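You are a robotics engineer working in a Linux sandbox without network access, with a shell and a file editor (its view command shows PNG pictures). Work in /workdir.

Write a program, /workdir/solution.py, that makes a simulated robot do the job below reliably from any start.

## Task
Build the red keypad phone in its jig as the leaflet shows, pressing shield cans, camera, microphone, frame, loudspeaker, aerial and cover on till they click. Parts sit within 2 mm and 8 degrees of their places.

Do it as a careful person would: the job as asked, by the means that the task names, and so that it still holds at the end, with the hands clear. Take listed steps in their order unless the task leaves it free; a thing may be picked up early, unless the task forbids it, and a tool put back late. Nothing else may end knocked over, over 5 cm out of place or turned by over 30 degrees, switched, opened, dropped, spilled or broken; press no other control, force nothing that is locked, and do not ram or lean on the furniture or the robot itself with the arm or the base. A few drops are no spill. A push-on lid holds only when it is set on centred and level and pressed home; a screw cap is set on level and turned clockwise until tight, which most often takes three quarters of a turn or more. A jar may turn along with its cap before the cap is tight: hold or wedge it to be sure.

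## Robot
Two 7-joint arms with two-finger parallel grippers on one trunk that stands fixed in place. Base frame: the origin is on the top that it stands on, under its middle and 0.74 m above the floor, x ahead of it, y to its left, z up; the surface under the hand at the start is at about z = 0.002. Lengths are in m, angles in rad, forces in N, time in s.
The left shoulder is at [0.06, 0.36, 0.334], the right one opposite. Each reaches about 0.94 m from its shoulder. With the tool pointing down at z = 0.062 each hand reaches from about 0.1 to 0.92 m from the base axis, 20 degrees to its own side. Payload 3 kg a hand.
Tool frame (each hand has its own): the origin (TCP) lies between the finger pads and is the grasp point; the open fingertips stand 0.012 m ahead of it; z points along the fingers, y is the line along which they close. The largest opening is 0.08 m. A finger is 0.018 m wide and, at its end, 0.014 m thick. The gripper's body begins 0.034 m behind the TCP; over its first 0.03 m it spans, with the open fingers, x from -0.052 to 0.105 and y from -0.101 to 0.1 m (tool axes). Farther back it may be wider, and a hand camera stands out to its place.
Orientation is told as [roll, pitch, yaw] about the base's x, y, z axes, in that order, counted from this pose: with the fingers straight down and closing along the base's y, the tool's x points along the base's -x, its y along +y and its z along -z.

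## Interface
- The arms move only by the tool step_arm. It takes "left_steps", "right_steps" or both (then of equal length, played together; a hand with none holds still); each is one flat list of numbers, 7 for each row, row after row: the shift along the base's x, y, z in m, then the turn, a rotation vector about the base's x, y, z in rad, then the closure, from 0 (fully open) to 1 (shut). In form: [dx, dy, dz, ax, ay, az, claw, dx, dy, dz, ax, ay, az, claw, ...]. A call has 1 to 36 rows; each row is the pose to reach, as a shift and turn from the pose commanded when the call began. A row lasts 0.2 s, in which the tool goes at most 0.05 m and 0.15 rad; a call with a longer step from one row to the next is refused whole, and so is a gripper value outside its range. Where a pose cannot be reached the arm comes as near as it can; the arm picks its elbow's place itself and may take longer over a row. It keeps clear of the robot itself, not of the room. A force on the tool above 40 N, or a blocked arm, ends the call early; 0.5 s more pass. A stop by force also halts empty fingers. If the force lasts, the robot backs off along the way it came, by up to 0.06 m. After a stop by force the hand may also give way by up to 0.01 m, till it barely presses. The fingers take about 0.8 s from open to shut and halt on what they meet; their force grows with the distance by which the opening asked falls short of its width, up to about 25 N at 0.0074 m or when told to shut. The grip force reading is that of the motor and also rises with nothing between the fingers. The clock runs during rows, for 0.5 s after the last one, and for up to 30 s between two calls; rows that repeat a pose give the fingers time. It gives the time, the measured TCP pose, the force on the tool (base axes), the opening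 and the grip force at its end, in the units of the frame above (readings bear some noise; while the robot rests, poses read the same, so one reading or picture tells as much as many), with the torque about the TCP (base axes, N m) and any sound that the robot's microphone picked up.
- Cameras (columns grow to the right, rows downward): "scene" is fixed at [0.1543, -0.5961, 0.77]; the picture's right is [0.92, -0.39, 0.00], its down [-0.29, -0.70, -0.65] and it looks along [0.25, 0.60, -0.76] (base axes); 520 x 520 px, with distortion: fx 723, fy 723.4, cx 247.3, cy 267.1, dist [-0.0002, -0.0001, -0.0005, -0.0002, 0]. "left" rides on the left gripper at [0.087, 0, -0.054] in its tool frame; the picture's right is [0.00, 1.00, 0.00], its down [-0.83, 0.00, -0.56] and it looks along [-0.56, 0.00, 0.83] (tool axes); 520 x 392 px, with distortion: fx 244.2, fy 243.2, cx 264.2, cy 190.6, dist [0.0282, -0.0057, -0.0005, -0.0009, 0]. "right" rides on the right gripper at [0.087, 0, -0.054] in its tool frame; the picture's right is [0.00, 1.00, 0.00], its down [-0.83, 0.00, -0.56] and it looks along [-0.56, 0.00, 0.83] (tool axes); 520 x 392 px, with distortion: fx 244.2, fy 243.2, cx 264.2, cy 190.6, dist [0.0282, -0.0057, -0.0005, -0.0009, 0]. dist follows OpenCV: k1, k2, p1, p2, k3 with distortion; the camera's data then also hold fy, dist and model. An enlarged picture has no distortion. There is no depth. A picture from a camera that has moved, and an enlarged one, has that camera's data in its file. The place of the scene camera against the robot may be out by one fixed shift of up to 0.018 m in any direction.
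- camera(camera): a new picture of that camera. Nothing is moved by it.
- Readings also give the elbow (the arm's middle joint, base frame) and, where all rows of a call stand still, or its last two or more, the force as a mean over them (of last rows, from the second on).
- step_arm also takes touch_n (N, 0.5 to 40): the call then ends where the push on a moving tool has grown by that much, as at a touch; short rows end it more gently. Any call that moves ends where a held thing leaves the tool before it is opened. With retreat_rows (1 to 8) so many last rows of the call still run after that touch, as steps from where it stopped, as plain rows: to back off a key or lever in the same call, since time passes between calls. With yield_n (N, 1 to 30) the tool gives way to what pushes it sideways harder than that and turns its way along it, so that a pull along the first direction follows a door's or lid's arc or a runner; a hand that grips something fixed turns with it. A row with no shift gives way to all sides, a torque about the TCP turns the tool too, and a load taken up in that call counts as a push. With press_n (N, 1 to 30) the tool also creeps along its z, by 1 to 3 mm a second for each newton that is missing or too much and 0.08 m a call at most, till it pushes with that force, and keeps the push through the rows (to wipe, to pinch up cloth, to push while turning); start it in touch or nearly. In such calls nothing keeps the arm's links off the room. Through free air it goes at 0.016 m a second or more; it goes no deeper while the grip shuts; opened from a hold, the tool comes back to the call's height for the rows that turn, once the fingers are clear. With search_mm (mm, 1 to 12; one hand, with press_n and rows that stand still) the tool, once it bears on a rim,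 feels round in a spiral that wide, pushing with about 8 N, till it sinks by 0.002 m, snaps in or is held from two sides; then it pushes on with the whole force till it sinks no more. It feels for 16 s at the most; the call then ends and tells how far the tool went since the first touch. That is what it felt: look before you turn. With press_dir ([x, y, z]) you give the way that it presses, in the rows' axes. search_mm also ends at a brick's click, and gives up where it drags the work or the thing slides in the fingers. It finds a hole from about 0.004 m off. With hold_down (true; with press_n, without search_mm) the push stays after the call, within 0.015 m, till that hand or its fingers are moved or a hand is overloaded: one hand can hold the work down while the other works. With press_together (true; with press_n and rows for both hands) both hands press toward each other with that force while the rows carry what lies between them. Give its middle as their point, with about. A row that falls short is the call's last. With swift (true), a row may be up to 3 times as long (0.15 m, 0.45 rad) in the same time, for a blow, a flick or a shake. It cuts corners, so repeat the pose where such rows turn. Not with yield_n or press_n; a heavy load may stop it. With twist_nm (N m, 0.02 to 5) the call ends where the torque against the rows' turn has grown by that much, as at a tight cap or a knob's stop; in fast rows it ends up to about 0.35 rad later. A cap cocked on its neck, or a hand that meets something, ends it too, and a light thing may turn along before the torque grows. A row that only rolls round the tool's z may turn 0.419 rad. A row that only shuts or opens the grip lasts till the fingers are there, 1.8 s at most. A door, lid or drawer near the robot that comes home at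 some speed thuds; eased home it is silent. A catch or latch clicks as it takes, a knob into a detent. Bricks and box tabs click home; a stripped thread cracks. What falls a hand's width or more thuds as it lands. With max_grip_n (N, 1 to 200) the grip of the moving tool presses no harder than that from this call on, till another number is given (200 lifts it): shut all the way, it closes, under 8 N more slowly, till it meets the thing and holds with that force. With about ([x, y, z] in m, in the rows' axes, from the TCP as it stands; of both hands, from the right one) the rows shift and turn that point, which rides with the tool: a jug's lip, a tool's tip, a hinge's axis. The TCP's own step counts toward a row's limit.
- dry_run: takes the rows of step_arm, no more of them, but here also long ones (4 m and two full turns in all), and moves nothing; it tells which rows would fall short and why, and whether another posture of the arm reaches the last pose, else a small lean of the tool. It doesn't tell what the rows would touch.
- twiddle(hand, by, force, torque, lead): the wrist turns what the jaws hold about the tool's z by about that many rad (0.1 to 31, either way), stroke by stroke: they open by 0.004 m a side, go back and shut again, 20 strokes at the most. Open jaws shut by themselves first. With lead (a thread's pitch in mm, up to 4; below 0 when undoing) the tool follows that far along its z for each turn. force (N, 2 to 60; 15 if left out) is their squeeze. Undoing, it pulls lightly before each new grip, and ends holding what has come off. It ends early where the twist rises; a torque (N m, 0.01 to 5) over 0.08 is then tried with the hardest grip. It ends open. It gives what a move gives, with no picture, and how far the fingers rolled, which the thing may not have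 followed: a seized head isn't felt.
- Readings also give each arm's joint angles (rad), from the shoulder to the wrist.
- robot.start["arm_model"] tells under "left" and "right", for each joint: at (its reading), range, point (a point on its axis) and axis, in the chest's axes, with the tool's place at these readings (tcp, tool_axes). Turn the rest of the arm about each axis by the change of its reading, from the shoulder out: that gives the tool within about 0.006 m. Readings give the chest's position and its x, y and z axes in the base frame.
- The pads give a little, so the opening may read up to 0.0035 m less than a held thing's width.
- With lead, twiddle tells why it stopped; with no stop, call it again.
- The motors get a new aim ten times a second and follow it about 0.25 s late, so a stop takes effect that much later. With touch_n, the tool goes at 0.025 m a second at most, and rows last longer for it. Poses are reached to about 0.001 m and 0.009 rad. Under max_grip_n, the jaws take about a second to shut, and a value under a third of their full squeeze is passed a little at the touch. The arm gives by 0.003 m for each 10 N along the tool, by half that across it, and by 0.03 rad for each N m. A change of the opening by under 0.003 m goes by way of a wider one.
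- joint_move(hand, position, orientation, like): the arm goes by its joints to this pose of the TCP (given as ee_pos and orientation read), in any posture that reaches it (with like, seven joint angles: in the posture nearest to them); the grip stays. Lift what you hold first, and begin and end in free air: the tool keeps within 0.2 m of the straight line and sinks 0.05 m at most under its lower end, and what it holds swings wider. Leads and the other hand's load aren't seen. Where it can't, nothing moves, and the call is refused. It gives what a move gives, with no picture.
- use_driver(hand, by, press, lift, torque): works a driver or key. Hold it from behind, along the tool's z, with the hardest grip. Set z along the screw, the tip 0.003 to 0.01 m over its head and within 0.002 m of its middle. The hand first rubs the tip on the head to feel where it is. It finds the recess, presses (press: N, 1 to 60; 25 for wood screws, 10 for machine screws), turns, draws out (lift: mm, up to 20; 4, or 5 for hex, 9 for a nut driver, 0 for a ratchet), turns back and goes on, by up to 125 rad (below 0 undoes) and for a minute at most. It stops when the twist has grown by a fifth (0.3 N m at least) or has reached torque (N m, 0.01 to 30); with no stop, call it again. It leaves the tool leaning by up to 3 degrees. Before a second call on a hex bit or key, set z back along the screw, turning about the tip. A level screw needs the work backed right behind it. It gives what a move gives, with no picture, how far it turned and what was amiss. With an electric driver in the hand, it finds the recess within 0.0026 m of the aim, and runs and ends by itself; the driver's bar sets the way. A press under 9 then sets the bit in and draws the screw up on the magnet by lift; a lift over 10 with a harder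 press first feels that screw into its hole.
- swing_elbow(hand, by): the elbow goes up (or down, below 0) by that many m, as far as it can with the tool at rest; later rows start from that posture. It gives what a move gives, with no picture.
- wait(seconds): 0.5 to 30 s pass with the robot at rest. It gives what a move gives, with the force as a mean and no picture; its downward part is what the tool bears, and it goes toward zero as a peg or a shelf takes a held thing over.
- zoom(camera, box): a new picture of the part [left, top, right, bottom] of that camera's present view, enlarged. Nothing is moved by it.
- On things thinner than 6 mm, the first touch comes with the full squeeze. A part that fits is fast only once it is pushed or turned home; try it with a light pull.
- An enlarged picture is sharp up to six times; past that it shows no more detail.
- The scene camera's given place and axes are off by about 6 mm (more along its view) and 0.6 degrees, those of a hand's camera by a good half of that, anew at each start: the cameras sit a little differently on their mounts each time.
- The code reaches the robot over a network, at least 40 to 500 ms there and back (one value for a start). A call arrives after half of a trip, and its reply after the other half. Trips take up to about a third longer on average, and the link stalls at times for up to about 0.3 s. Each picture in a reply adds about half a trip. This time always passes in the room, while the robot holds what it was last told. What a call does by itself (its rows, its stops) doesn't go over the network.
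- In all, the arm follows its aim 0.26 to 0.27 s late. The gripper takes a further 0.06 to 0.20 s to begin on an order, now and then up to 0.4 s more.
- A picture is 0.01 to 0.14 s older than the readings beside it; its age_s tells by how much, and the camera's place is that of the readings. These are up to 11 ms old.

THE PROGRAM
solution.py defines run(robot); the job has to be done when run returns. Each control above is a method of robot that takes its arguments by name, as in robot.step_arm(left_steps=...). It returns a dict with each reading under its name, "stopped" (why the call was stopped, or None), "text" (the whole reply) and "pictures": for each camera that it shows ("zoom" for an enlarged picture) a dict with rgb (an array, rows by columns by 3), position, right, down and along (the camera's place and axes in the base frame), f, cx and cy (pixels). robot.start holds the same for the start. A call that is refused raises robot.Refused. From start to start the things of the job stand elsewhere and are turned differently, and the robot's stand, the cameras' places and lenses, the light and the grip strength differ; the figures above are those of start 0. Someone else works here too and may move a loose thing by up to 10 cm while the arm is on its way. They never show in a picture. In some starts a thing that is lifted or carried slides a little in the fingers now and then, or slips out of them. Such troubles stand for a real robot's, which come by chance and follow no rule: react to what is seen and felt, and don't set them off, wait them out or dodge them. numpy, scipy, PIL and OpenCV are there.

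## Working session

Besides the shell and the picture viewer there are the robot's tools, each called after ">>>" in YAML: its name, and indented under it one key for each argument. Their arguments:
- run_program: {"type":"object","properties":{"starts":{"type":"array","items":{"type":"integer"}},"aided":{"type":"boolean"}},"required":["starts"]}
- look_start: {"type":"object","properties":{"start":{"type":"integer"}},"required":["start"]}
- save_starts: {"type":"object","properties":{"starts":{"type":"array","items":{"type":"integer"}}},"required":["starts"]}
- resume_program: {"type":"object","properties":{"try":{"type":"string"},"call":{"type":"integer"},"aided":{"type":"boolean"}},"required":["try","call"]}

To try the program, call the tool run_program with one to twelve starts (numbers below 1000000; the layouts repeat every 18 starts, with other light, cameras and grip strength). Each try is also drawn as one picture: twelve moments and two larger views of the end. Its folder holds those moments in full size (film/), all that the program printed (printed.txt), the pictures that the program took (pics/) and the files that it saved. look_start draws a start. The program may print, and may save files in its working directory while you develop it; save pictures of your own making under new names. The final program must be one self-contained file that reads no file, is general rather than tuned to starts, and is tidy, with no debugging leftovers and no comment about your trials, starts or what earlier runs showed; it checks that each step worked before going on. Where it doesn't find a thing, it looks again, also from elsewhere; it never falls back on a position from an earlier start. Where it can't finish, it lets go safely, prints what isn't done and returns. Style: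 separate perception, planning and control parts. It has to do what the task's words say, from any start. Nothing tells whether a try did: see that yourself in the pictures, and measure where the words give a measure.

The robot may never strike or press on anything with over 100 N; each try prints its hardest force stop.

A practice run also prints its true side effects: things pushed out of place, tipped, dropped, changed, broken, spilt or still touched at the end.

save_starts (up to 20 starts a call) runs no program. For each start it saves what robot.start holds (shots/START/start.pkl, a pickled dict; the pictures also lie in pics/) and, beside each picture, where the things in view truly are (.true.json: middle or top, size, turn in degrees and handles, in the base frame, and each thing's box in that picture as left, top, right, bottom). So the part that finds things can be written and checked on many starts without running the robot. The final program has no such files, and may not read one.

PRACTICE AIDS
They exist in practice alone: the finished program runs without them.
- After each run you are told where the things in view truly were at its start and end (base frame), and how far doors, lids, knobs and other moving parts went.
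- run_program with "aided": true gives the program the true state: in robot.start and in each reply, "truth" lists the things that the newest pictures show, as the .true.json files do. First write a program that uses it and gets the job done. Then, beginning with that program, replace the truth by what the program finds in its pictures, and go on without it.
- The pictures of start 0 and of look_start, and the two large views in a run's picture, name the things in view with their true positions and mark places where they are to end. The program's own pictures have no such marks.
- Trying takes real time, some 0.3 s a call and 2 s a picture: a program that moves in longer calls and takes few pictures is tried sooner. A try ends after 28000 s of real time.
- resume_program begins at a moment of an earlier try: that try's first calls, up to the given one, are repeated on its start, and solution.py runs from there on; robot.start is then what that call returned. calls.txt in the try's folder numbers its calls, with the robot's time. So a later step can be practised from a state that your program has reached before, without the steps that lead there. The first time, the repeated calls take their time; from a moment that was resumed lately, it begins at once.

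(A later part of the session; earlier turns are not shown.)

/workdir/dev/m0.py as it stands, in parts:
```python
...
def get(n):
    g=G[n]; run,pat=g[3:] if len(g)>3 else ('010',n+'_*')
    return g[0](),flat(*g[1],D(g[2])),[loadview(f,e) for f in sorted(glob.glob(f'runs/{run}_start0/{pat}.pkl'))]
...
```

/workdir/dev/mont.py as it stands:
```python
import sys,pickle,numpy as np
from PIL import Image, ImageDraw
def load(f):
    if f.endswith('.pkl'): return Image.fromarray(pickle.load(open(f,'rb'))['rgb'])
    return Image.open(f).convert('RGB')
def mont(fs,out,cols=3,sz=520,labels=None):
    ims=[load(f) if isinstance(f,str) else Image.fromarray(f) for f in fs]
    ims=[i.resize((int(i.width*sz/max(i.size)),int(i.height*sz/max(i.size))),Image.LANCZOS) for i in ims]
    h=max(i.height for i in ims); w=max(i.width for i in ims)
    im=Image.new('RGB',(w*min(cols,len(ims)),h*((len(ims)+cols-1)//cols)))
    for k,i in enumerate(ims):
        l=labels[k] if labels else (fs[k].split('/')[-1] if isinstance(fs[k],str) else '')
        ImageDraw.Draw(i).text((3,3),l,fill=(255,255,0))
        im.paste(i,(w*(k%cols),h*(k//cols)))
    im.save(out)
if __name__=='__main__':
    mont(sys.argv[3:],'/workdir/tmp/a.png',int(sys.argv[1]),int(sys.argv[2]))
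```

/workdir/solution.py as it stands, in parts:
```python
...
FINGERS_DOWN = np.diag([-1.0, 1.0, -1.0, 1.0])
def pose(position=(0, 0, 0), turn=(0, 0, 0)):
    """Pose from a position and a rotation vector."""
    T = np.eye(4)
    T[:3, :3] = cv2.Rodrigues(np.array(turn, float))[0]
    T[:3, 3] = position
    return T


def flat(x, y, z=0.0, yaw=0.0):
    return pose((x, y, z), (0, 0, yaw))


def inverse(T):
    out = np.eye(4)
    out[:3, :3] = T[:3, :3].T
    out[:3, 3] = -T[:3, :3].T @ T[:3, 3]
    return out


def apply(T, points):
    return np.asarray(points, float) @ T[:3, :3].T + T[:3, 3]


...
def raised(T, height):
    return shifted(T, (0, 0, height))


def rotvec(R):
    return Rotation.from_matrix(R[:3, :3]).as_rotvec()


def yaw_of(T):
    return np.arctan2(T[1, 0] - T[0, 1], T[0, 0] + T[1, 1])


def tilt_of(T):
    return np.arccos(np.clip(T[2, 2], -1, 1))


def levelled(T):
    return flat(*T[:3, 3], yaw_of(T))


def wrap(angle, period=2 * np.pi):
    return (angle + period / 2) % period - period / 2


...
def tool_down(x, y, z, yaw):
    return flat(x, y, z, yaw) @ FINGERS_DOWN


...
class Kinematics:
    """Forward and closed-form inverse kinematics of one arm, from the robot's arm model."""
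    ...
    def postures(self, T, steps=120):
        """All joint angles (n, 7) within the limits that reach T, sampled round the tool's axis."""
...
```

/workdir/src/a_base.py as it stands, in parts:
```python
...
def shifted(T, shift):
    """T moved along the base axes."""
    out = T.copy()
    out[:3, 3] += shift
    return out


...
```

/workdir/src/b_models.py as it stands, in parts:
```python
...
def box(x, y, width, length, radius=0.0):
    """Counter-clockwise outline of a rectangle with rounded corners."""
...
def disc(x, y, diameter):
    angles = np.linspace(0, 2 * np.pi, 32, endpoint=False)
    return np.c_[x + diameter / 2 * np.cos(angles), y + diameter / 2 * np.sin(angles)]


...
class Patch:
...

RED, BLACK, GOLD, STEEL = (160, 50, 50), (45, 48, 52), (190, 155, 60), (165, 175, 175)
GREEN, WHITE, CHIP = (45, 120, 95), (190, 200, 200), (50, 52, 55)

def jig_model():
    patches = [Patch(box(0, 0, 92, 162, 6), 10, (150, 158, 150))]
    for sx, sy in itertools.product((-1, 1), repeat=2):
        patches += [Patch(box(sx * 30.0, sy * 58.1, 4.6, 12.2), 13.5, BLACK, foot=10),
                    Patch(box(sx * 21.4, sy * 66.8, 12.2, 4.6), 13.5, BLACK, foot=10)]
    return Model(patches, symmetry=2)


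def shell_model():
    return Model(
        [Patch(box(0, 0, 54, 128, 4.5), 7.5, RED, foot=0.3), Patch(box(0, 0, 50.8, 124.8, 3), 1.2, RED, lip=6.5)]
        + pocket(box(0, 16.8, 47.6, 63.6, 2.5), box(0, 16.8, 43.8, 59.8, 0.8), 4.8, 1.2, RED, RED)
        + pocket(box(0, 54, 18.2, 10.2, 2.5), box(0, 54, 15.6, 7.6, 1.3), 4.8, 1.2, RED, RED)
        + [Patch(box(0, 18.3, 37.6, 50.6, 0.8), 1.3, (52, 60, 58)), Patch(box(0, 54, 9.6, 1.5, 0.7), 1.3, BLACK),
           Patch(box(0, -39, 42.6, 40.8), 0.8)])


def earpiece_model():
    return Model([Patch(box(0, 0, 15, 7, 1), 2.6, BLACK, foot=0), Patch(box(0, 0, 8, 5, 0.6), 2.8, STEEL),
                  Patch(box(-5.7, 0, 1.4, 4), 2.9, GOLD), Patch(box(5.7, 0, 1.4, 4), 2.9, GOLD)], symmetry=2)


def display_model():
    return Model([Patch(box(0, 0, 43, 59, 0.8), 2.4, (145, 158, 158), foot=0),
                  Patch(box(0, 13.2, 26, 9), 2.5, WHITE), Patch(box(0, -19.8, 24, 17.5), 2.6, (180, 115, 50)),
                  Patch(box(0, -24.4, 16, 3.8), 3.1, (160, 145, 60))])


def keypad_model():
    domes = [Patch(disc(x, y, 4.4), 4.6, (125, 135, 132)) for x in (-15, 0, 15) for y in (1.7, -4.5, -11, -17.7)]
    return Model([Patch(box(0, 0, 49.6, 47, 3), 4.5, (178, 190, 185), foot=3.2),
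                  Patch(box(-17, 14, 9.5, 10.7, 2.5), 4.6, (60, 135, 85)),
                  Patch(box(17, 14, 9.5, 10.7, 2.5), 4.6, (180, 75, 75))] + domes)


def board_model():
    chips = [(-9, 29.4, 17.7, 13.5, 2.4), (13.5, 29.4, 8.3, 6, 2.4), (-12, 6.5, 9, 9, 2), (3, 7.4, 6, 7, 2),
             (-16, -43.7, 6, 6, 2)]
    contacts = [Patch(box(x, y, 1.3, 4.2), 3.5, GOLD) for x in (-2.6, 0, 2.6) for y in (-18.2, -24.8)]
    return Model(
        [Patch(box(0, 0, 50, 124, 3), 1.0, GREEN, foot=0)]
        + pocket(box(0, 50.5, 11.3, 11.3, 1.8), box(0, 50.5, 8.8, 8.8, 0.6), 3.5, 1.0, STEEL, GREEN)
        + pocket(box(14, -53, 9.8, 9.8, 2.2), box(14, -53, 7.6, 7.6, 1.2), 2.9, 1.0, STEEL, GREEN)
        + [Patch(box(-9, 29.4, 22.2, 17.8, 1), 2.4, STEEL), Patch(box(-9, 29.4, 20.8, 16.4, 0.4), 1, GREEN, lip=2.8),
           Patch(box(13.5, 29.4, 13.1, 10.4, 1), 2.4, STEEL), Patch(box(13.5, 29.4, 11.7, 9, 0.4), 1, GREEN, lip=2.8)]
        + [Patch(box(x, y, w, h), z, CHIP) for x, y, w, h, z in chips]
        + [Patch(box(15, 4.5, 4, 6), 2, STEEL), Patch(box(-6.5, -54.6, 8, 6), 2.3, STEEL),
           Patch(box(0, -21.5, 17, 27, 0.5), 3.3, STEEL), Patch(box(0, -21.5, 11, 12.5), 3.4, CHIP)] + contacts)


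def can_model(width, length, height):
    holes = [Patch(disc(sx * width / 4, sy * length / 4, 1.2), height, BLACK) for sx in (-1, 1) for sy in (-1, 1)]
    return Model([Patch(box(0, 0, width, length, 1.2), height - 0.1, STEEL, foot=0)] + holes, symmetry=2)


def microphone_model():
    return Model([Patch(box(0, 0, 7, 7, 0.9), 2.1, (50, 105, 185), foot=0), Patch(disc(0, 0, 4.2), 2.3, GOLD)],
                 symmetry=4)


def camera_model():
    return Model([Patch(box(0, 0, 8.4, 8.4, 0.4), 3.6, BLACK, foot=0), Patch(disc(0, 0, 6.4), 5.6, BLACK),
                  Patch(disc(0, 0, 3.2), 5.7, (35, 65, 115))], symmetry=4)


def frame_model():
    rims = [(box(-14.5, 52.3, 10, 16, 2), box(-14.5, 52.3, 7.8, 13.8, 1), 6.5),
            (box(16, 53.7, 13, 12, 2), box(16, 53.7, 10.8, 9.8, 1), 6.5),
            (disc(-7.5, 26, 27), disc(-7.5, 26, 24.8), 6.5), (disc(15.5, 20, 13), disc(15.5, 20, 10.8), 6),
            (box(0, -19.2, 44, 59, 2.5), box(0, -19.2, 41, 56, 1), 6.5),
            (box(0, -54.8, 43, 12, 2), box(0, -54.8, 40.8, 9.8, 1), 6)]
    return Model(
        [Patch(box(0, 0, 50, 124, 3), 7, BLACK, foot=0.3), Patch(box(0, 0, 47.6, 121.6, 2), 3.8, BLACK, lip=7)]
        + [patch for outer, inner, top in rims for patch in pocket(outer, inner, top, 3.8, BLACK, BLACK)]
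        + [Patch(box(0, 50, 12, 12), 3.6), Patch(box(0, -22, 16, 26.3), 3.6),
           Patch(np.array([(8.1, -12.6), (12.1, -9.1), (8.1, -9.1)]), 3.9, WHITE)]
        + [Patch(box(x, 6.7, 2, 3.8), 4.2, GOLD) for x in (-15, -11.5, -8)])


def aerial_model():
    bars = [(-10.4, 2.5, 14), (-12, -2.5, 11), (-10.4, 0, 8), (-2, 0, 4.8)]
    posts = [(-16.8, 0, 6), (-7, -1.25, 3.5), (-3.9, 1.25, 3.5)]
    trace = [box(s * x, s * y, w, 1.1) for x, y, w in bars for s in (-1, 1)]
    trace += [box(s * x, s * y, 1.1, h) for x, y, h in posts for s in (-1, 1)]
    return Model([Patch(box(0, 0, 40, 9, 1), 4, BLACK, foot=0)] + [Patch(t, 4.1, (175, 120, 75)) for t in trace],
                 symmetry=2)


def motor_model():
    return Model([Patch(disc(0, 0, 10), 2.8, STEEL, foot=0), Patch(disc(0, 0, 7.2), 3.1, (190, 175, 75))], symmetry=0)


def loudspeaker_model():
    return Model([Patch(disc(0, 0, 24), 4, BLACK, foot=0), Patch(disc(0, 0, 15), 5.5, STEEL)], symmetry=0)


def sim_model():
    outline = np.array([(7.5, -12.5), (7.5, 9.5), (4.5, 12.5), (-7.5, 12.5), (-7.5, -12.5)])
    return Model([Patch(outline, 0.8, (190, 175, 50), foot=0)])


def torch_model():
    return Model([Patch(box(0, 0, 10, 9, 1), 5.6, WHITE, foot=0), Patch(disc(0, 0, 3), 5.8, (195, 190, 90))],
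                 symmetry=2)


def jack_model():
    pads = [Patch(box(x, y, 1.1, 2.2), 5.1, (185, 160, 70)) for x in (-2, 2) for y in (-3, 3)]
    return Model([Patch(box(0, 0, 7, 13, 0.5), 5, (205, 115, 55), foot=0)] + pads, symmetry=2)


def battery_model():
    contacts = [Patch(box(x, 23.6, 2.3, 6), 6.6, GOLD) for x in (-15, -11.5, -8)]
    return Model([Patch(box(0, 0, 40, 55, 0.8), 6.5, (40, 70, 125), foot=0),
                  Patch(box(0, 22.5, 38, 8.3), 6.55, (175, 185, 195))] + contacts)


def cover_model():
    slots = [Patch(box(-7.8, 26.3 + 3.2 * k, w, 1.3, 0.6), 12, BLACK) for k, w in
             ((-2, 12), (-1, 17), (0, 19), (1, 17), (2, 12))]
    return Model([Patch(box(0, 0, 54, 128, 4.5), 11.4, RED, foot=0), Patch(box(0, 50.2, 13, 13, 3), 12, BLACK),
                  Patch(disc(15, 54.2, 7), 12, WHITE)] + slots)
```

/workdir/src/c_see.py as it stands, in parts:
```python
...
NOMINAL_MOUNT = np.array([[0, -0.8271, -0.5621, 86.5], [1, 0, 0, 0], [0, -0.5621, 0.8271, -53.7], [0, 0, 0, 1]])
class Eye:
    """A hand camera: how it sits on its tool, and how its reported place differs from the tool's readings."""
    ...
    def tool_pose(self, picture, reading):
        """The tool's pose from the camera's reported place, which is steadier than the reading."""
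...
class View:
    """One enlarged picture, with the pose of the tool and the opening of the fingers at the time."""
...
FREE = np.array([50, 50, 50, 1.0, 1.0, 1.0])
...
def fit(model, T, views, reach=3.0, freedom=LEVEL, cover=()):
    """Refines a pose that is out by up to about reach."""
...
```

```bash
cd /workdir && python - <<'E'
s=open('src/b_models.py').read()
def rep(a,b):
    global s
    assert a in s,a
    s=s.replace(a,b)
rep("box(0, 0, 92, 162, 6), 10,","box(0, 0, 92.2, 162.1, 6), 9.8,")
rep("box(sx * 30.0, sy * 58.1, 4.6, 12.2), 13.5, BLACK, foot=10)","box(sx * 30.0, sy * 58.3, 5, 12.1), 13.4, BLACK, foot=10.3)")
rep("box(sx * 21.4, sy * 66.8, 12.2, 4.6), 13.5, BLACK, foot=10)","box(sx * 21.45, sy * 66.95, 12.1, 5), 13.4, BLACK, foot=10.3)")
rep("box(0, 16.8, 47.6, 63.6, 2.5), box(0, 16.8, 43.8, 59.8, 0.8)","box(0, 16.8, 47.6, 63.6, 2.5), box(0, 16.8, 43.7, 59.6, 0.8)")
rep("box(0, 18.3, 37.6, 50.6, 0.8), 1.3","box(0, 18.3, 37.9, 50.8, 0.8), 1.4")
rep("Patch(box(0, -39, 42.6, 40.8), 0.8)","Patch(box(0, -38.9, 42.6, 40.7), 0.6)")
rep("""Patch(box(0, 0, 43, 59, 0.8), 2.4, (145, 158, 158), foot=0),
                  Patch(box(0, 13.2, 26, 9), 2.5, WHITE), Patch(box(0, -19.8, 24, 17.5), 2.6, (180, 115, 50)),
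                  Patch(box(0, -24.4, 16, 3.8), 3.1, (160, 145, 60))""","""Patch(box(0, 0, 43, 59, 0.8), 2.4, (145, 158, 158), foot=0),
                  Patch(box(0, 13.2, 26, 9), 2.45, WHITE), Patch(box(0, -19.8, 24, 17.6), 2.45, (175, 120, 50)),
                  Patch(box(0, -24.6, 16, 3.7), 3.2, (160, 140, 55))""")
rep("disc(x, y, 4.4), 4.6, (125, 135, 132)) for x in (-15, 0, 15) for y in (1.7, -4.5, -11, -17.7)","disc(x, y, 4.3), 4.7, (122, 130, 122)) for x in (-15, 0, 15) for y in (1.7, -4.4, -11, -17.6)")
rep("box(0, 0, 49.6, 47, 3), 4.5, (178, 190, 185), foot=3.2)","box(0, 0, 49.7, 46.8, 3), 4.5, (170, 180, 172), foot=2.4)")
rep("2.5), 4.6, (60","2.5), 4.7, (60");rep("2.5), 4.6, (180, 75, 75)","2.5), 4.7, (165, 78, 74)")
rep("[(-9, 29.4, 17.7, 13.5, 2.4), (13.5, 29.4, 8.3, 6, 2.4), (-12, 6.5, 9, 9, 2), (3, 7.4, 6, 7, 2),\n             (-16, -43.7, 6, 6, 2)]","[(-9, 29, 17.7, 13.5, 2.4), (13.5, 29, 8.5, 6.4, 2.4), (-12, 6, 9.2, 9.2, 1.7), (3, 7, 6.2, 7.2, 1.7),\n             (-16, -44, 6.1, 6.1, 1.7)]")
rep("for x in (-2.6, 0, 2.6) for y in (-18.2, -24.8)","for x in (-2.5, 0, 2.5) for y in (-18.3, -25.3)")
rep("box(0, 50.5, 11.3, 11.3, 1.8), box(0, 50.5, 8.8, 8.8, 0.6), 3.5","box(0, 50, 11.4, 11.4, 1.8), box(0, 50, 8.9, 8.9, 0.6), 3.6")
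rep("box(14, -53, 9.8, 9.8, 2.2), box(14, -53, 7.6, 7.6, 1.2), 2.9","box(14, -53, 9.8, 9.8, 2.2), box(14, -53, 7.5, 7.5, 1.2), 2.5")
rep("""[Patch(box(-9, 29.4, 22.2, 17.8, 1), 2.4, STEEL), Patch(box(-9, 29.4, 20.8, 16.4, 0.4), 1, GREEN, lip=2.8),
           Patch(box(13.5, 29.4, 13.1, 10.4, 1), 2.4, STEEL), Patch(box(13.5, 29.4, 11.7, 9, 0.4), 1, GREEN, lip=2.8)]""","""[Patch(box(-9, 29, 22.1, 18, 1), 2.3, STEEL), Patch(box(-9, 29, 20.6, 16.4, 0.4), 1, GREEN, lip=2.7),
           Patch(box(13.5, 29, 13.1, 10.9, 1), 2.3, STEEL), Patch(box(13.5, 29, 11.6, 9.4, 0.4), 1, GREEN, lip=2.7)]""")
rep("box(15, 4.5, 4, 6), 2, STEEL), Patch(box(-6.5, -54.6, 8, 6), 2.3","box(15, 4.1, 4, 6), 2.1, STEEL), Patch(box(-6.1, -54.9, 8, 6), 2.8")
rep("box(0, -21.5, 17, 27, 0.5), 3.3, STEEL), Patch(box(0, -21.5, 11, 12.5), 3.4","box(0, -21.8, 17, 27, 0.5), 3.3, STEEL), Patch(box(0, -21.8, 10.9, 12.8), 3.45")
rep("sy * length / 4, 1.2), height, BLACK","sy * length / 4, 1.05), height, BLACK");rep("box(0, 0, width, length, 1.2), height - 0.1","box(0, 0, width - 0.15, length - 0.15, 1.2), height - 0.2")
rep("2.1, (50, 105, 185), foot=0), Patch(disc(0, 0, 4.2), 2.3, GOLD)","2.1, (48, 95, 160), foot=0), Patch(disc(0, 0, 4.35), 2.3, GOLD)")
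rep("(190, 155, 60), (165","(170, 145, 60), (155");rep("(155, 175, 175)","(155, 165, 160)")
rep("""(box(-14.5, 52.3, 10, 16, 2), box(-14.5, 52.3, 7.8, 13.8, 1), 6.5),
            (box(16, 53.7, 13, 12, 2), box(16, 53.7, 10.8, 9.8, 1), 6.5),
            (disc(-7.5, 26, 27), disc(-7.5, 26, 24.8), 6.5), (disc(15.5, 20, 13), disc(15.5, 20, 10.8), 6),
            (box(0, -19.2, 44, 59, 2.5), box(0, -19.2, 41, 56, 1), 6.5),
            (box(0, -54.8, 43, 12, 2), box(0, -54.8, 40.8, 9.8, 1), 6)]""","""(box(-14.5, 52.3, 10, 16, 2), box(-14.5, 52.3, 7.8, 13.8, 1), 6.3),
            (box(15.8, 53.9, 13, 12, 2), box(15.8, 53.9, 10.8, 9.8, 1), 6.3),
            (disc(-7.8, 26, 27), disc(-7.8, 26, 24.7), 6.3), (disc(15.3, 20, 13), disc(15.3, 20, 10.8), 5.5),
            (box(0, -19.1, 43.2, 58.2, 2.5), box(0, -19.1, 40.8, 55.8, 1), 6.4),
            (box(0, -54.7, 42.8, 12, 2), box(0, -54.7, 40.8, 9.9, 1), 5.5)]""")
rep("Patch(box(0, 0, 50, 124, 3), 7, BLACK, foot=0.3), Patch(box(0, 0, 47.6, 121.6, 2), 3.8, BLACK, lip=7)","Patch(box(0, 0, 50, 124, 3), 6.6, BLACK, foot=0.3), Patch(box(0, 0, 47.4, 121.6, 2), 3.8, BLACK, lip=6.9)")
rep("Patch(box(0, 50, 12, 12), 3.6), Patch(box(0, -22, 16, 26.3), 3.6)","Patch(box(0, 50, 12, 12), 3.8), Patch(box(0, -22, 16, 26.1), 3.8)")
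rep("(8.1, -12.6), (12.1, -9.1), (8.1, -9.1)]), 3.9","(8.1, -12.6), (12.1, -9), (8.1, -9)]), 3.85");rep("box(x, 6.7, 2, 3.8), 4.2","box(x, 6.9, 1.9, 3.8), 4")
rep("disc(0, 0, 15), 5.5","disc(0, 0, 15), 5.3")
rep("box(x, 23.6, 2.3, 6), 6.6, GOLD","box(x, 23.6, 2.3, 6.3), 6.6, GOLD");rep("(40, 70, 125)","(48, 75, 122)")
rep("box(-7.8, 26.3 + 3.2 * k, w, 1.3, 0.6), 12,","box(-7.8, 26.2 + 3.2 * k, w, 1.2, 0.6), 11.6,")
rep("11.4, RED, foot=0), Patch(box(0, 50.2, 13, 13, 3), 12, BLACK),\n                  Patch(disc(15, 54.2, 7), 12,","10.7, RED, foot=0), Patch(box(0, 50.2, 13, 13, 3), 11.6, BLACK),\n                  Patch(disc(15, 54.1, 7), 11.6,")
rep("(160, 50, 50)","(145, 55, 52)");rep("(45, 120, 95)","(52, 115, 95)");rep("(205, 115, 55)","(180, 105, 55)");rep("(175, 120, 75)","(150, 105, 62)")
open('src/b_models.py','w').write(s)
E
python dev/m0.py
cat > dev/xarm2.py <<'E'
import pickle
from PIL import Image
np.set_printoptions(suppress=True,linewidth=170,precision=2)
D=np.radians
def desc(T): return '%.2f %.2f %.2f yaw %.1f tilt %.1f'%(*T[:3,3],np.degrees(yaw_of(T)),np.degrees(tilt_of(T)))
class XA:
    def __init__(s,robot,h,model=None):
        s.r=robot;s.h=h;s.K=Kinematics((model or robot.start['arm_model'])[h],flat(0,0,334));s.eye=Eye();s.take(robot.start);s.claw=1-s.w/80.2;s.n=0
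    def take(s,r,show=None):
        s.last=r;s.q=np.array(r[s.h+'_joint angles']);s.T=np.eye(4)
        s.T[:3,:3]=Rotation.from_euler('xyz',r[s.h+'_orientation']).as_matrix()@FINGERS_DOWN[:3,:3];s.T[:3,3]=1000*np.array(r[s.h+'_ee_pos']);s.read=s.T.copy()
        s.w=1000*r[s.h+'_width'];s.F=np.array(r[s.h+'_contact_force'])
        extra={k:v for k,v in r.items() if k not in('text','pictures','truth','arm_model','clock','stopped') and not k.startswith(('left_','right_','chest'))}
        if r['stopped'] or extra or show: print('  ',show or '',r['stopped'] or '',extra or '','tip %.2f'%(s.T[2,3]-12),'xy',s.T[:2,3],'F',s.F,'w %.2f'%s.w,'g',r[s.h+'_grasp_force'])
        if 'out of reach' in r['text']: print('SHORT')
    def step(s,T,v=45,hold=0,show=None,**k):
        d=T[:3,3]-s.T[:3,3];w=rotvec(T@inverse(s.T));n=int(max(1,np.ceil(np.linalg.norm(d)/v),np.ceil(np.linalg.norm(w)/.14)))
        rows=[]
        for i in range(1,n+1): rows+=[*map(float,d*i/n/1000),*map(float,w*i/n),float(np.clip(s.claw,0,1))]
        r=s.r.step_arm(**{s.h+'_steps':rows+rows[-7:]*hold},**k);s.take(r,show);return r
    def fine(s,T,tol=.45,tries=6):
        for i in range(tries):
            s.step(T); e=s.T[:3,3]-T[:3,3]
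            if abs(e).max()<tol: break
        print('   fine',i+1,e,np.degrees(rotvec(s.T@inverse(T))))
    def grip(s,w,show=None,**k):
        s.claw=1-w/80.2; return s.step(s.T,show=show,**k)
    def jm(s,T):
        Q=s.K.postures(T); like=Q[np.argmin(abs(Q[:,2])+abs(Q[:,4]))]
        r=s.r.joint_move(hand=s.h,position=list(T[:3,3]/1000),orientation=list(Rotation.from_matrix((T@FINGERS_DOWN)[:3,:3]).as_euler('xyz')),like=list(like));s.take(r)
    def shot(s,name,pt,rad):
        c=apply(inverse(s.T@s.eye.mount),pt);u=264.2+244.2*c[0]/c[2];v=190.6+243.2*c[1]/c[2]
        z=np.clip(196/(244*rad/c[2]),1,6);hh=196/z;w=260/z;u=np.clip(u,w,520-w);v=np.clip(v,hh,392-hh)
        r=s.r.zoom(camera=s.h,box=[float(max(0,u-w)),float(max(0,v-hh)),float(min(520,u+w)),float(min(392,v+hh))]);p=dict(r['pictures']['zoom'])
        s.T=s.eye.tool_pose(p,s.read); p['tool']=s.T;p['truth']=r.get('truth');p['width']=s.w/1000
        if name: s.n+=1; pickle.dump(p,open('%02d_'%s.n+name+'.pkl','wb'))
        return View(p,s.eye,s.T,s.w)
    def view(s,name,pt,rad,yaw,ang,height,jm=False):
        pt=np.array(pt,float);T=tool_down(0,0,0,yaw);fw=np.array([np.cos(yaw),np.sin(yaw),0])
        T[:3,3]=pt+[0,0,height]-fw*height*np.tan(ang)-apply(T,NOMINAL_MOUNT[:3,3])
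        if jm: s.jm(raised(T,max(0,70-T[2,3])))
        s.step(T); return s.shot(name,pt,rad)
E
cat > dev/p1.py <<'E'
M=dict(shell=shell_model(),earpiece=earpiece_model(),display=display_model(),keypad=keypad_model(),board=board_model(),scan=can_model(15,13,2.6),lcan=can_model(24,20,2.6),microphone=microphone_model(),camera=camera_model(),frame=frame_model(),aerial=aerial_model(),motor=motor_model(),speaker=loudspeaker_model(),sim=sim_model(),torch=torch_model(),jack=jack_model(),battery=battery_model(),cover=cover_model())
P=dict(shell=(536.5,315.9,2,-115.1),board=(300.4,314.9,13.1,-112.3),display=(266.9,240,13.1,-118.3),keypad=(234.1,167.2,13.2,-111.3),frame=(440.3,155.6,2,-2.3),cover=(446.5,-96.2,2,-38.9),earpiece=(330.1,-61.8,13.3,-91.1),microphone=(284,-56.9,13.3,-91.2),torch=(236.1,-58,13.1,-91.2),aerial=(234.9,-119.8,13.2,-91.2),speaker=(283.2,-102.9,13.1,-91),scan=(328.1,-155.8,11.3,-91.2),motor=(282.2,-153,13.1,-91),sim=(233.7,-183.8,13.1,-91.1),jack=(281.2,-196.7,13.1,-91),camera=(327.5,-197.6,13.1,-91),lcan=(353.1,-277.4,1.6,-134.2),battery=(421.3,-308.8,2.2,175.8))
P={k:flat(*v[:3],D(v[3])) for k,v in P.items()}
J=flat(315.07,19.81,2,D(-89.9)); PH=J@flat(0,0,10)
# seat in phone frame, grip axis, tip height above the part's underside, tip floor in phone frame
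S=dict(shell=((0,0,0),'x',2,0),earpiece=((0,54,1.2),'x',1.2,4.8),display=((0,16.8,1.2),'y',1,4.8),keypad=((0,-38.9,0),'x',3,7.5),board=((0,0,4.8),'x',-.5,7.5),
 scan=((13.5,29,5.8),'y',1.3,7.2),lcan=((-9,29,5.8),'y',1.3,7.2),microphone=((14,-53,5.8),'x',1,7.5),camera=((0,50,5.8),'x',2,8.4),frame=((0,0,5.8),'x',3,7.5),
 aerial=((0,-54.7,9.6),'x',2,12.7),motor=((15.3,20,9.6),'y',1.5,12.2),speaker=((-7.8,26,9.6),'y',2.3,12.2),sim=((0,-22,8.3),'x',-.5,12.2),torch=((15.8,53.9,9.6),'x',3.2,12.7),jack=((-14.5,52.3,9.6),'x',3,12.7),battery=((0,-19.1,9.6),'x',3.5,12.7),cover=((0,0,7.5),'x',4,7.5))
def setup(robot):
    import os
    L=XA(robot,'left',ARM if 'arm_model' not in robot.start else None); L.eye.mount=NOMINAL_MOUNT@pose((.78,.56,-4.66),np.array([-1.54,-3.38,2.88])/1000); return L
def grasp(n):
    _,ax,tip,_=S[n]; best=None
    for yaw in ((90,-90) if ax=='x' else (0,180)):
        G=tool_down(0,0,tip+12,D(yaw)); c=sum(abs(wrap(yaw_of(X@G@FINGERS_DOWN)+D(20))) for X in (P[n],PH))
        if best is None or c<best[0]: best=(c,G)
    return best[1],M[n].size[0 if ax=='x' else 1]
def inhand(L,n,H,name):
    T=L.T@H; v=L.shot(name,apply(T,(0,0,M[n].size[2])),min(M[n].radius*1.1+3,60)); f=fit(M[n],L.T@H,[v],1.5,np.array([50,50,.3,.03,.03,1]))
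    H2=inverse(L.T)@f.pose; d=inverse(H)@H2; print('   in hand',d[:3,3],np.degrees(rotvec(d)),'sup %.2f'%f.support); return H2
def pick(L,n,force=12):
    print('==',n); G,w=grasp(n); L.claw=1-min(80,w+10)/80.2; T=P[n]@G
    L.step(raised(L.T,max(0,70-L.T[2,3]))); L.jm(raised(T,70-T[2,3])); L.step(raised(T,12))
    v=L.shot(n+'_pre',apply(P[n],(0,0,M[n].size[2])),min(M[n].radius*1.1+3,60)); f=fit(M[n],P[n],[v],1.5); print('   seen',(inverse(P[n])@f.pose)[:3,3],'sup %.2f'%f.support)
    L.fine(T); L.shot(None,P[n][:3,3],20); H=inverse(L.T)@P[n]; print('   tip over underside %.2f'%(L.T[2,3]-12-P[n][2,3]))
    L.grip(0,'closed',max_grip_n=force); L.step(raised(L.T,25),v=10,show='lifted')
    return inhand(L,n,H,n+'_held')
def place(L,n,H,touch=2):
    seat=PH@flat(*S[n][0]); T=seat@inverse(H); T=levelled(T@FINGERS_DOWN)@FINGERS_DOWN; T[:3,3]+=seat[:3,3]-(T@H)[:3,3]
    up=max(0,S[n][3]+12+12-T[2,3])
    L.step(raised(L.T,max(0,70-L.T[2,3]))); L.jm(raised(T,70-T[2,3])); L.fine(raised(T,up+4),.4)
    H=inhand(L,n,H,n+'_over'); print('   part vs seat',(inverse(seat)@L.T@H)[:3,3])
    L.step(raised(L.T,-8),v=1,touch_n=touch,show='touch'); inhand(L,n,H,n+'_down'); print('   part vs seat',(inverse(seat)@L.T@H)[:3,3], 'tip in phone %.2f'%(L.T[2,3]-24))
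    L.grip(L.w+5,'opened'); L.step(raised(L.T,30),v=10); check(L,n)
def check(L,n,tag='_set'):
    seat=PH@flat(*S[n][0]); c=apply(seat,(0,0,M[n].size[2])); r=min(M[n].radius*1.1+3,70); yaw=yaw_of(L.T@FINGERS_DOWN); w=L.claw; L.claw=0
    vs=[L.view(n+tag,c,r,yaw,D(45),100),L.view(n+tag+'2',c,r,yaw,D(10),100+r)]; f=fit(M[n],seat,vs,2,FREE); d=inverse(seat)@f.pose
    print('   RESULT',n,d[:3,3],np.degrees(rotvec(d)),'sup %.2f'%f.support); return f.pose
def press(L,n,force=10,at=(0,0),yaw=None):
    seat=PH@flat(*S[n][0]); L.claw=1; c=apply(seat,(*at,M[n].size[2])); T=tool_down(c[0],c[1],c[2]+12,yaw_of(L.T@FINGERS_DOWN) if yaw is None else yaw)
    L.step(raised(T,20),max_grip_n=200); L.fine(raised(T,5),.6); L.step(raised(L.T,-8),v=1,touch_n=1.5,show='contact')
    r=L.step(L.T,hold=6,press_n=force,show='pressed'); L.step(raised(L.T,20),v=10); return r
E
cat > dev/mk.sh <<'E'
#!/bin/bash
# dev/mk.sh run-file : builds an experiment
cd /workdir; python - <<'P' > tmp/arm.py
import pickle,numpy as np
m=pickle.load(open('shots/0/start.pkl','rb'))['arm_model']; print('ARM=',{h:{k:np.array(v).tolist() for k,v in m[h].items()} for h in ('left','right')})
P
cat src/[a-e]_*.py tmp/arm.py dev/xarm2.py dev/p1.py $1 > solution.py
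E
chmod +x dev/mk.sh; cat > tmp/r.py <<'E'
def run(robot):
    R=XA(robot,'right');L=setup(robot)
    R.jm(tool_down(380,-560,330,0)); L.jm(tool_down(400,200,200,0)); L.jm(tool_down(315,20,70,0))
    for w in (0,30,60):
        L.grip(w); L.step(tool_down(315,20,28,0)); r=L.step(tool_down(315,20,20,0),v=1,touch_n=2,show='jig'); L.shot(None,(315,20,12),20); print('picture tip',L.T[2,3]-12); 
        if w==0: print(r['text'])
        L.step(raised(L.T,10))
    for n in ('shell','earpiece','display','keypad','board'):
        place(L,n,pick(L,n))
    L.step(raised(L.T,10))
E
dev/mk.sh tmp/r.py
```

```text
jig         315.10 19.82 1.83 yaw -89.9 tilt 0.0 sup 0.74 like 0.98 vis 0.33 n=403 t=0.08
shell       536.48 315.89 2.14 yaw -115.1 tilt 0.0 sup 0.77 like 0.88 vis 0.43 n=770 t=0.24
board       300.38 314.90 13.10 yaw -112.3 tilt 0.0 sup 0.82 like 0.93 vis 0.47 n=645 t=0.19
display     266.94 240.02 13.21 yaw -118.3 tilt 0.0 sup 0.88 like 0.99 vis 0.70 n=238 t=0.04
keypad      234.03 167.23 13.23 yaw -111.3 tilt 0.0 sup 0.87 like 1.00 vis 0.80 n=332 t=0.04
frame       440.32 155.58 1.83 yaw -2.3 tilt 0.0 sup 0.70 like 0.97 vis 0.41 n=864 t=0.17
cover       446.57 -96.19 1.57 yaw -38.9 tilt 0.0 sup 0.85 like 0.99 vis 0.59 n=381 t=0.08
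earpiece    330.14 -61.81 13.44 yaw -91.1 tilt 0.0 sup 0.87 like 0.99 vis 0.74 n=227 t=0.04
microphone  284.04 -56.85 13.44 yaw -91.3 tilt 0.0 sup 0.87 like 0.99 vis 0.68 n=131 t=0.03
torch       236.10 -58.01 12.82 yaw -91.2 tilt 0.0 sup 0.77 like 0.90 vis 0.65 n=162 t=0.03
aerial      234.86 -119.81 13.26 yaw -91.2 tilt 0.0 sup 0.75 like 0.97 vis 0.81 n=287 t=0.04
speaker     283.17 -102.90 13.14 yaw -91.0 tilt 0.0 sup 0.79 like 0.98 vis 0.72 n=228 t=0.03
scan        328.10 -155.85 11.39 yaw -91.2 tilt 0.0 sup 0.86 like 1.00 vis 0.69 n=208 t=0.03
motor       282.19 -153.05 13.15 yaw -91.0 tilt 0.0 sup 0.72 like 0.98 vis 0.75 n=169 t=0.03
sim         233.69 -183.80 12.90 yaw -91.1 tilt 0.0 sup 0.73 like 0.98 vis 0.93 n=150 t=0.03
jack        281.22 -196.69 13.11 yaw -90.7 tilt 0.0 sup 0.73 like 1.00 vis 0.69 n=200 t=0.03
camera      327.47 -197.63 13.15 yaw -90.5 tilt 0.0 sup 0.69 like 0.92 vis 0.70 n=190 t=0.03
lcan        353.16 -277.45 1.63 yaw -134.1 tilt 5.3 sup 0.83 like 0.99 vis 0.73 n=206 t=0.04
battery     421.27 -308.82 2.36 yaw 175.8 tilt 0.6 sup 0.77 like 0.96 vis 0.74 n=227 t=0.02
```

>>> run_program:
  starts: [0]
  aided: true

```text
start 0: the program crashed; ended at 81 s after 86 calls; force stops 1, the hardest at 40 N; side effects: kp display is still touched; picture: runs/011_start0/film.png
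truly, at the start (base frame, m): front shell middle [0.536, 0.316, 0.006], turned -115.0 degrees; keypad middle [0.234, 0.167, 0.015], turned -111.0 degrees; display middle [0.267, 0.24, 0.015], turned -118.0 degrees; earpiece middle [0.33, -0.062, 0.015], turned -91.0 degrees; circuit board middle [0.3, 0.315, 0.015], turned -112.0 degrees; vibration motor middle [0.282, -0.153, 0.015], turned -91.0 degrees; earphone jack middle [0.281, -0.197, 0.016], turned -91.0 degrees; torch module middle [0.236, -0.058, 0.016], turned -91.0 degrees; sim card middle [0.233, -0.184, 0.013], turned -91.0 degrees; phone battery middle [0.421, -0.309, 0.006], turned 176.0 degrees; large shield can middle [0.353, -0.278, 0.003], turned -134.0 degrees; small shield can middle [0.328, -0.156, 0.012], turned -91.0 degrees; phone camera middle [0.327, -0.198, 0.016], turned -91.0 degrees; microphone middle [0.284, -0.057, 0.014], turned -91.0 degrees; inner frame middle [0.44, 0.156, 0.005], turned -2.0 degrees; round loudspeaker middle [0.283, -0.103, 0.016], turned -91.0 degrees
truly, at the end (base frame, m): front shell middle [0.315, 0.02, 0.016], turned -90.0 degrees; keypad middle [0.234, 0.167, 0.015], turned -111.0 degrees; display middle [0.268, 0.24, 0.061], turned -118.0 degrees; earpiece middle [0.37, 0.02, 0.015], turned -90.0 degrees; vibration motor middle [0.282, -0.153, 0.015], turned -91.0 degrees; earphone jack middle [0.281, -0.197, 0.016], turned -91.0 degrees; torch module middle [0.236, -0.058, 0.016], turned -91.0 degrees; sim card middle [0.233, -0.184, 0.013], turned -91.0 degrees; phone battery middle [0.421, -0.309, 0.006], turned 176.0 degrees; large shield can middle [0.353, -0.278, 0.003], turned -134.0 degrees; small shield can middle [0.328, -0.156,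 0.012], turned -91.0 degrees; phone camera middle [0.327, -0.198, 0.016], turned -91.0 degrees; microphone middle [0.284, -0.057, 0.014], turned -91.0 degrees; inner frame middle [0.44, 0.156, 0.005], turned -2.0 degrees; round loudspeaker middle [0.283, -0.103, 0.016], turned -91.0 degrees; aerial middle [0.235, -0.12, 0.015], turned -91.0 degrees
urn about the tool's z of": [4.887, -2.269], 'stops so far': '1, the hardest at 40 N'} tip 13.50 xy [267.3 240.4] F [-0.2 -0.2 -0.5] w 68.90 g 0.1
     {"left joints allow a turn about the tool's z of": [4.887, -2.269], 'stops so far': '1, the hardest at 40 N'} tip 14.70 xy [266.8 240.2] F [ 0.8 -0.3 -0.2] w 68.90 g 0.1
     {"left joints allow a turn about the tool's z of": [4.887, -2.269], 'stops so far': '1, the hardest at 40 N'} tip 14.60 xy [266.3 239.3] F [0.  0.  0.4] w 68.90 g 0.1
     {"left joints allow a turn about the tool's z of": [4.712, -2.269], 'stops so far': '1, the hardest at 40 N'} tip 13.50 xy [267.1 240.3] F [-0.3 -0.4 -0.3] w 68.90 g 0.2
     {"left joints allow a turn about the tool's z of": [4.887, -2.269], 'stops so far': '1, the hardest at 40 N'} tip 13.40 xy [266.9 240.3] F [ 0.3  0.3 -0.7] w 68.90 g 0.1
   fine 6 [ 0.   0.3 -0.7] [-0.18  0.03  0.1 ]
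   tip over underside 0.65
   closed  {"left joints allow a turn about the tool's z of": [4.887, -2.269], 'stops so far': '1, the hardest at 40 N'} tip 13.40 xy [266.6 240.1] F [ 0.5  0.1 -1.6] w 58.30 g 12.0
   lifted  {"left joints allow a turn about the tool's z of": [4.887, -0.873], 'stops so far': '1, the hardest at 40 N'} tip 38.40 xy [267.6 240.3] F [ 0.1 -0.2  0.8] w 58.30 g 11.5
   in hand [0.49 0.01 0.41] [0.55 0.45 0.46] sup 0.73
     {"left joints allow a turn about the tool's z of": [4.887, -1.047], 'stops so far': '1, the hardest at 40 N'} tip 59.40 xy [268.3 240.6] F [0.4 0.1 0.5] w 58.30 g 12.3
Traceback (most recent call last):
  File "solution.py", line 723, in run
    place(L,n,pick(L,n))
    ~~~~~^^^^^^^^^^^^^^^
  File "solution.py", line 703, in place
    L.step(raised(L.T,max(0,70-L.T[2,3]))); L.jm(raised(T,70-T[2,3])); L.fine(raised(T,up+4),.4)
                                            ~~~~^^^^^^^^^^^^^^^^^^^^^
  File "solution.py", line 660, in jm
    r=s.r.joint_move(hand=s.h,position=list(T[:3,3]/1000),orientation=list(Rotation.from_matrix((T@FINGERS_DOWN)[:3,:3]).as_euler('xyz')),like=list(like));s.take(r)
Refused: it found no way there; nothing moved
```

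```bash
cd /workdir && sed -E 's/\{"left joints allow[^]]*\](, )?/{/; s/.stops so far.: .[^}]*//' runs/011_start0/printed.txt | grep -v '^ *{} tip' | head -80; python dev/mont.py 5 390 runs/011_start0/[0-9]*.pkl
```

```text
   jig stopped in row 6 (left hand): the force on the tool changed by as much as was asked; the commanded pose now lies on the row's line, as far along as the tool got {'stopped in row 6 (left hand)': "the force on the tool changed by as much as was asked; the commanded pose now lies on the row's line, as far along as the tool got"} tip 12.20 xy [314.5  20.6] F [-0.5 -0.7 -0.8] w 0.10 g 19.9
picture tip 12.198635500335747
clock: 9.8
left_ee_pos: [0.3145, 0.0206, 0.0242]
left_orientation: [0.0, 0.0, 0.0]
left_contact_force: [-0.5, -0.7, -0.8]
left_torque: [0.0, 0.0, -0.02]
left_width: 0.0001
left_grasp_force: 19.9
left_joint angles: [0.897, 0.379, 0.021, 2.602, -0.051, 0.162, 0.965]
left_elbow: [0.1781, 0.2074, 0.5962]
right_ee_pos: [0.3798, -0.5599, 0.3297]
right_orientation: [-0.002, 0.002, 0.002]
right_contact_force: [0.6, 1.3, 0.5]
right_torque: [0.0, -0.02, 0.01]
right_width: 0.0798
right_grasp_force: 0.1
right_joint angles: [-0.571, -0.525, 0.012, 2.597, 0.003, 1.072, -0.564]
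right_elbow: [-0.0133, -0.3119, 0.6462]
left joints allow a turn about the tool's z of: [5.411, -1.92]
chest position: [0.0001, 0.0, 0.3342]
chest axes: [[1.0, 0.0, 0.0], [0.0, 1.0, 0.0], [0.0, 0.0, 1.0]]
stopped in row 6 (left hand): the force on the tool changed by as much as was asked; the commanded pose now lies on the row's line, as far along as the tool got
   jig stopped in row 6 (left hand): the force on the tool changed by as much as was asked; the commanded pose now lies on the row's line, as far along as the tool got {'stopped in row 6 (left hand)': "the force on the tool changed by as much as was asked; the commanded pose now lies on the row's line, as far along as the tool got"} tip 12.40 xy [316.1  19.1] F [-0.4 -0.2  1.4] w 30.10 g 0.1
picture tip 12.35221108658856
   jig stopped in row 5 (left hand): the force on the tool passed its limit at 40 N (the readings are from after the stop); the commanded pose is now the measured one {} tip 12.40 xy [314.5  19.1] F [ 0.6 -0.8  0.1] w 60.10 g 0.0
picture tip 12.517037313039992
== shell
   seen [0.01 0.02 0.  ] sup 0.83
   fine 2 [ 0.3  0.1 -0.2] [-0.2  -0.03  0.12]
   tip over underside 1.59
   closed  {} tip 3.70 xy [536.8 316. ] F [ 0.3 -0.2 -1. ] w 53.70 g 12.6
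   lifted  {} tip 30.10 xy [536.3 315. ] F [ 0.2 -0.1 -0.3] w 53.70 g 12.2
   in hand [-0.07  0.02  0.08] [-0.   -0.29  0.27] sup 0.78
   fine 1 [ 0.03 -0.07 -0.01] [-0.11 -0.29  0.18]
   in hand [0.01 0.19 0.1 ] [-0.07  0.03  0.38] sup 0.79
   part vs seat [0.18 0.18 4.06]
   touch stopped in row 3 (left hand): the force on the tool changed by as much as was asked; the commanded pose now lies on the row's line, as far along as the tool got {} tip 16.70 xy [315.5  20.3] F [ 0.2 -0.5  0.8] w 53.70 g 12.5
   in hand [ 0.01 -0.02 -0.  ] [-0.02  0.05 -0.02] sup 0.78
   part vs seat [-0.3   0.61  3.41] tip in phone 4.82
   opened  {} tip 16.70 xy [315.8  20.1] F [-0.6 -0.2  0.9] w 58.70 g 0.2
   RESULT shell [-0.14  0.62 -0.01] [-0.01 -0.28 -0.46] sup 0.78
== earpiece
   seen [ 0.01 -0.21 -0.  ] sup 0.95
   fine 6 [0.3 0.6 0. ] [0.   0.   0.24]
   tip over underside 1.33
   closed  {} tip 14.50 xy [330.4 -61.2] F [-0.5  0.1 -0.9] w 14.10 g 12.0
   lifted  {} tip 39.70 xy [328.9 -60.5] F [ 0.5  0.1 -0.2] w 14.10 g 11.9
   in hand [-0.33  1.77  0.03] [  0.15   0.59 -12.73] sup 0.75
   fine 5 [-0.29 -0.2  -0.2 ] [ 0.11  0.03 -0.28]
   in hand [-0.13  0.14  0.01] [-0.02  1.04  2.74] sup 0.78
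   part vs seat [ 0.28 -0.11  6.27]
   touch stopped in row 3 (left hand): the force on the tool changed by as much as was asked; the commanded pose now lies on the row's line, as far along as the tool got {} tip 19.50 xy [368.9  19.7] F [ 0.9  0.2 -0.3] w 14.10 g 12.2
   in hand [-0.06 -0.02  0.02] [-0.04  1.34  1.7 ] sup 0.81
   part vs seat [-0.31  1.13  5.55] tip in phone 8.04
   opened  {} tip 19.50 xy [368.8  19.7] F [ 0.3 -0.5  0. ] w 19.10 g 0.0
   RESULT earpiece [-0.31  1.38  0.27] [4.72 1.03 0.29] sup 0.72
== display
   seen [ 0.41 -0.12  0.  ] sup 0.83
   fine 6 [ 0.   0.3 -0.7] [-0.18  0.03  0.1 ]
   tip over underside 0.65
   closed  {} tip 13.40 xy [266.6 240.1] F [ 0.5  0.1 -1.6] w 58.30 g 12.0
   lifted  {} tip 38.40 xy [267.6 240.3] F [ 0.1 -0.2  0.8] w 58.30 g 11.5
   in hand [0.49 0.01 0.41] [0.55 0.45 0.46] sup 0.73
Traceback (most recent call last):
  File "solution.py", line 723, in run
    place(L,n,pick(L,n))
    ~~~~~^^^^^^^^^^^^^^^
  File "solution.py", line 703, in place
    L.step(raised(L.T,max(0,70-L.T[2,3]))); L.jm(raised(T,70-T[2,3])); L.fine(raised(T,up+4),.4)
                                            ~~~~^^^^^^^^^^^^^^^^^^^^^
  File "solution.py", line 660, in jm
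    r=s.r.joint_move(hand=s.h,position=list(T[:3,3]/1000),orientation=list(Rotation.from_matrix((T@FINGERS_DOWN)[:3,:3]).as_euler('xyz')),like=list(like));s.take(r)
```

View /workdir/tmp/a.png

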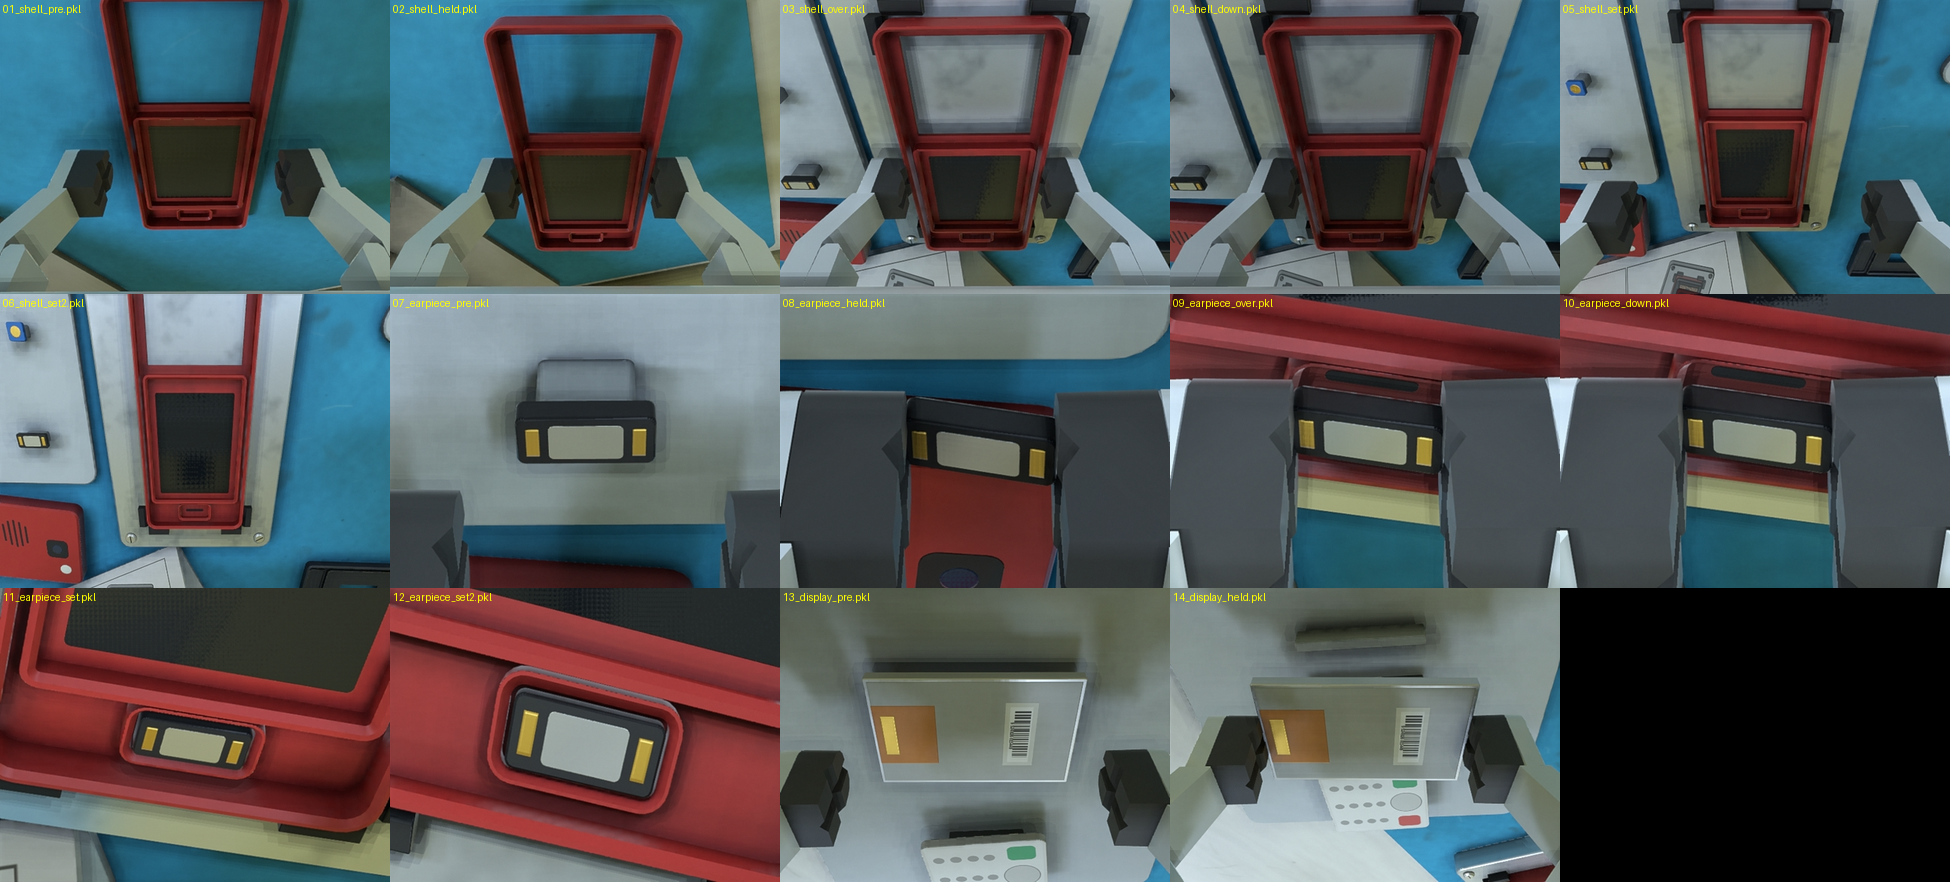

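```bash
cd /workdir && python - <<'E'
s=open('dev/xarm2.py').read()
s=s.replace("""not k.startswith(('left_','right_','chest'))}""","""not k.startswith(('left','right','chest','stop'))}""").replace("r['stopped'] or '',extra","(r['stopped'] or '')[:70].replace('the force on the tool','F'),extra")
open('dev/xarm2.py','w').write(s)
E
cat > tmp/r.py <<'E'
def run(robot):
    R=XA(robot,'right');L=setup(robot)
    L.jm(tool_down(400,200,200,0)); R.jm(tool_down(380,-200,200,D(90)))
    for w in (80,40): 
        L.grip(w)
        for s in (-1,1): L.shot('own',apply(L.T,(0,s*w/2,2)),14)
    L.grip(80)
    # left fingers point toward the right camera's side, tilted
    for name,T in (('side',tool_down(380,0,110,D(40))),('end',pose((380,-20,130),(D(-60),0,0))@flat(0,0,0,D(90))@FINGERS_DOWN),('end2',pose((380,-20,130),(D(-60),0,0))@flat(0,0,0,D(90))@FINGERS_DOWN@flat(0,0,0,D(-50)))):
        L.step(shifted(T,(0,60,30))); L.step(T)
        for s in (-1,1): R.shot(name,apply(L.T,(0,s*44,2)),16)
    L.grip(7); R.shot('shut',apply(L.T,(0,0,2)),16)
E
dev/mk.sh tmp/r.py
```

```text
(no output)
```

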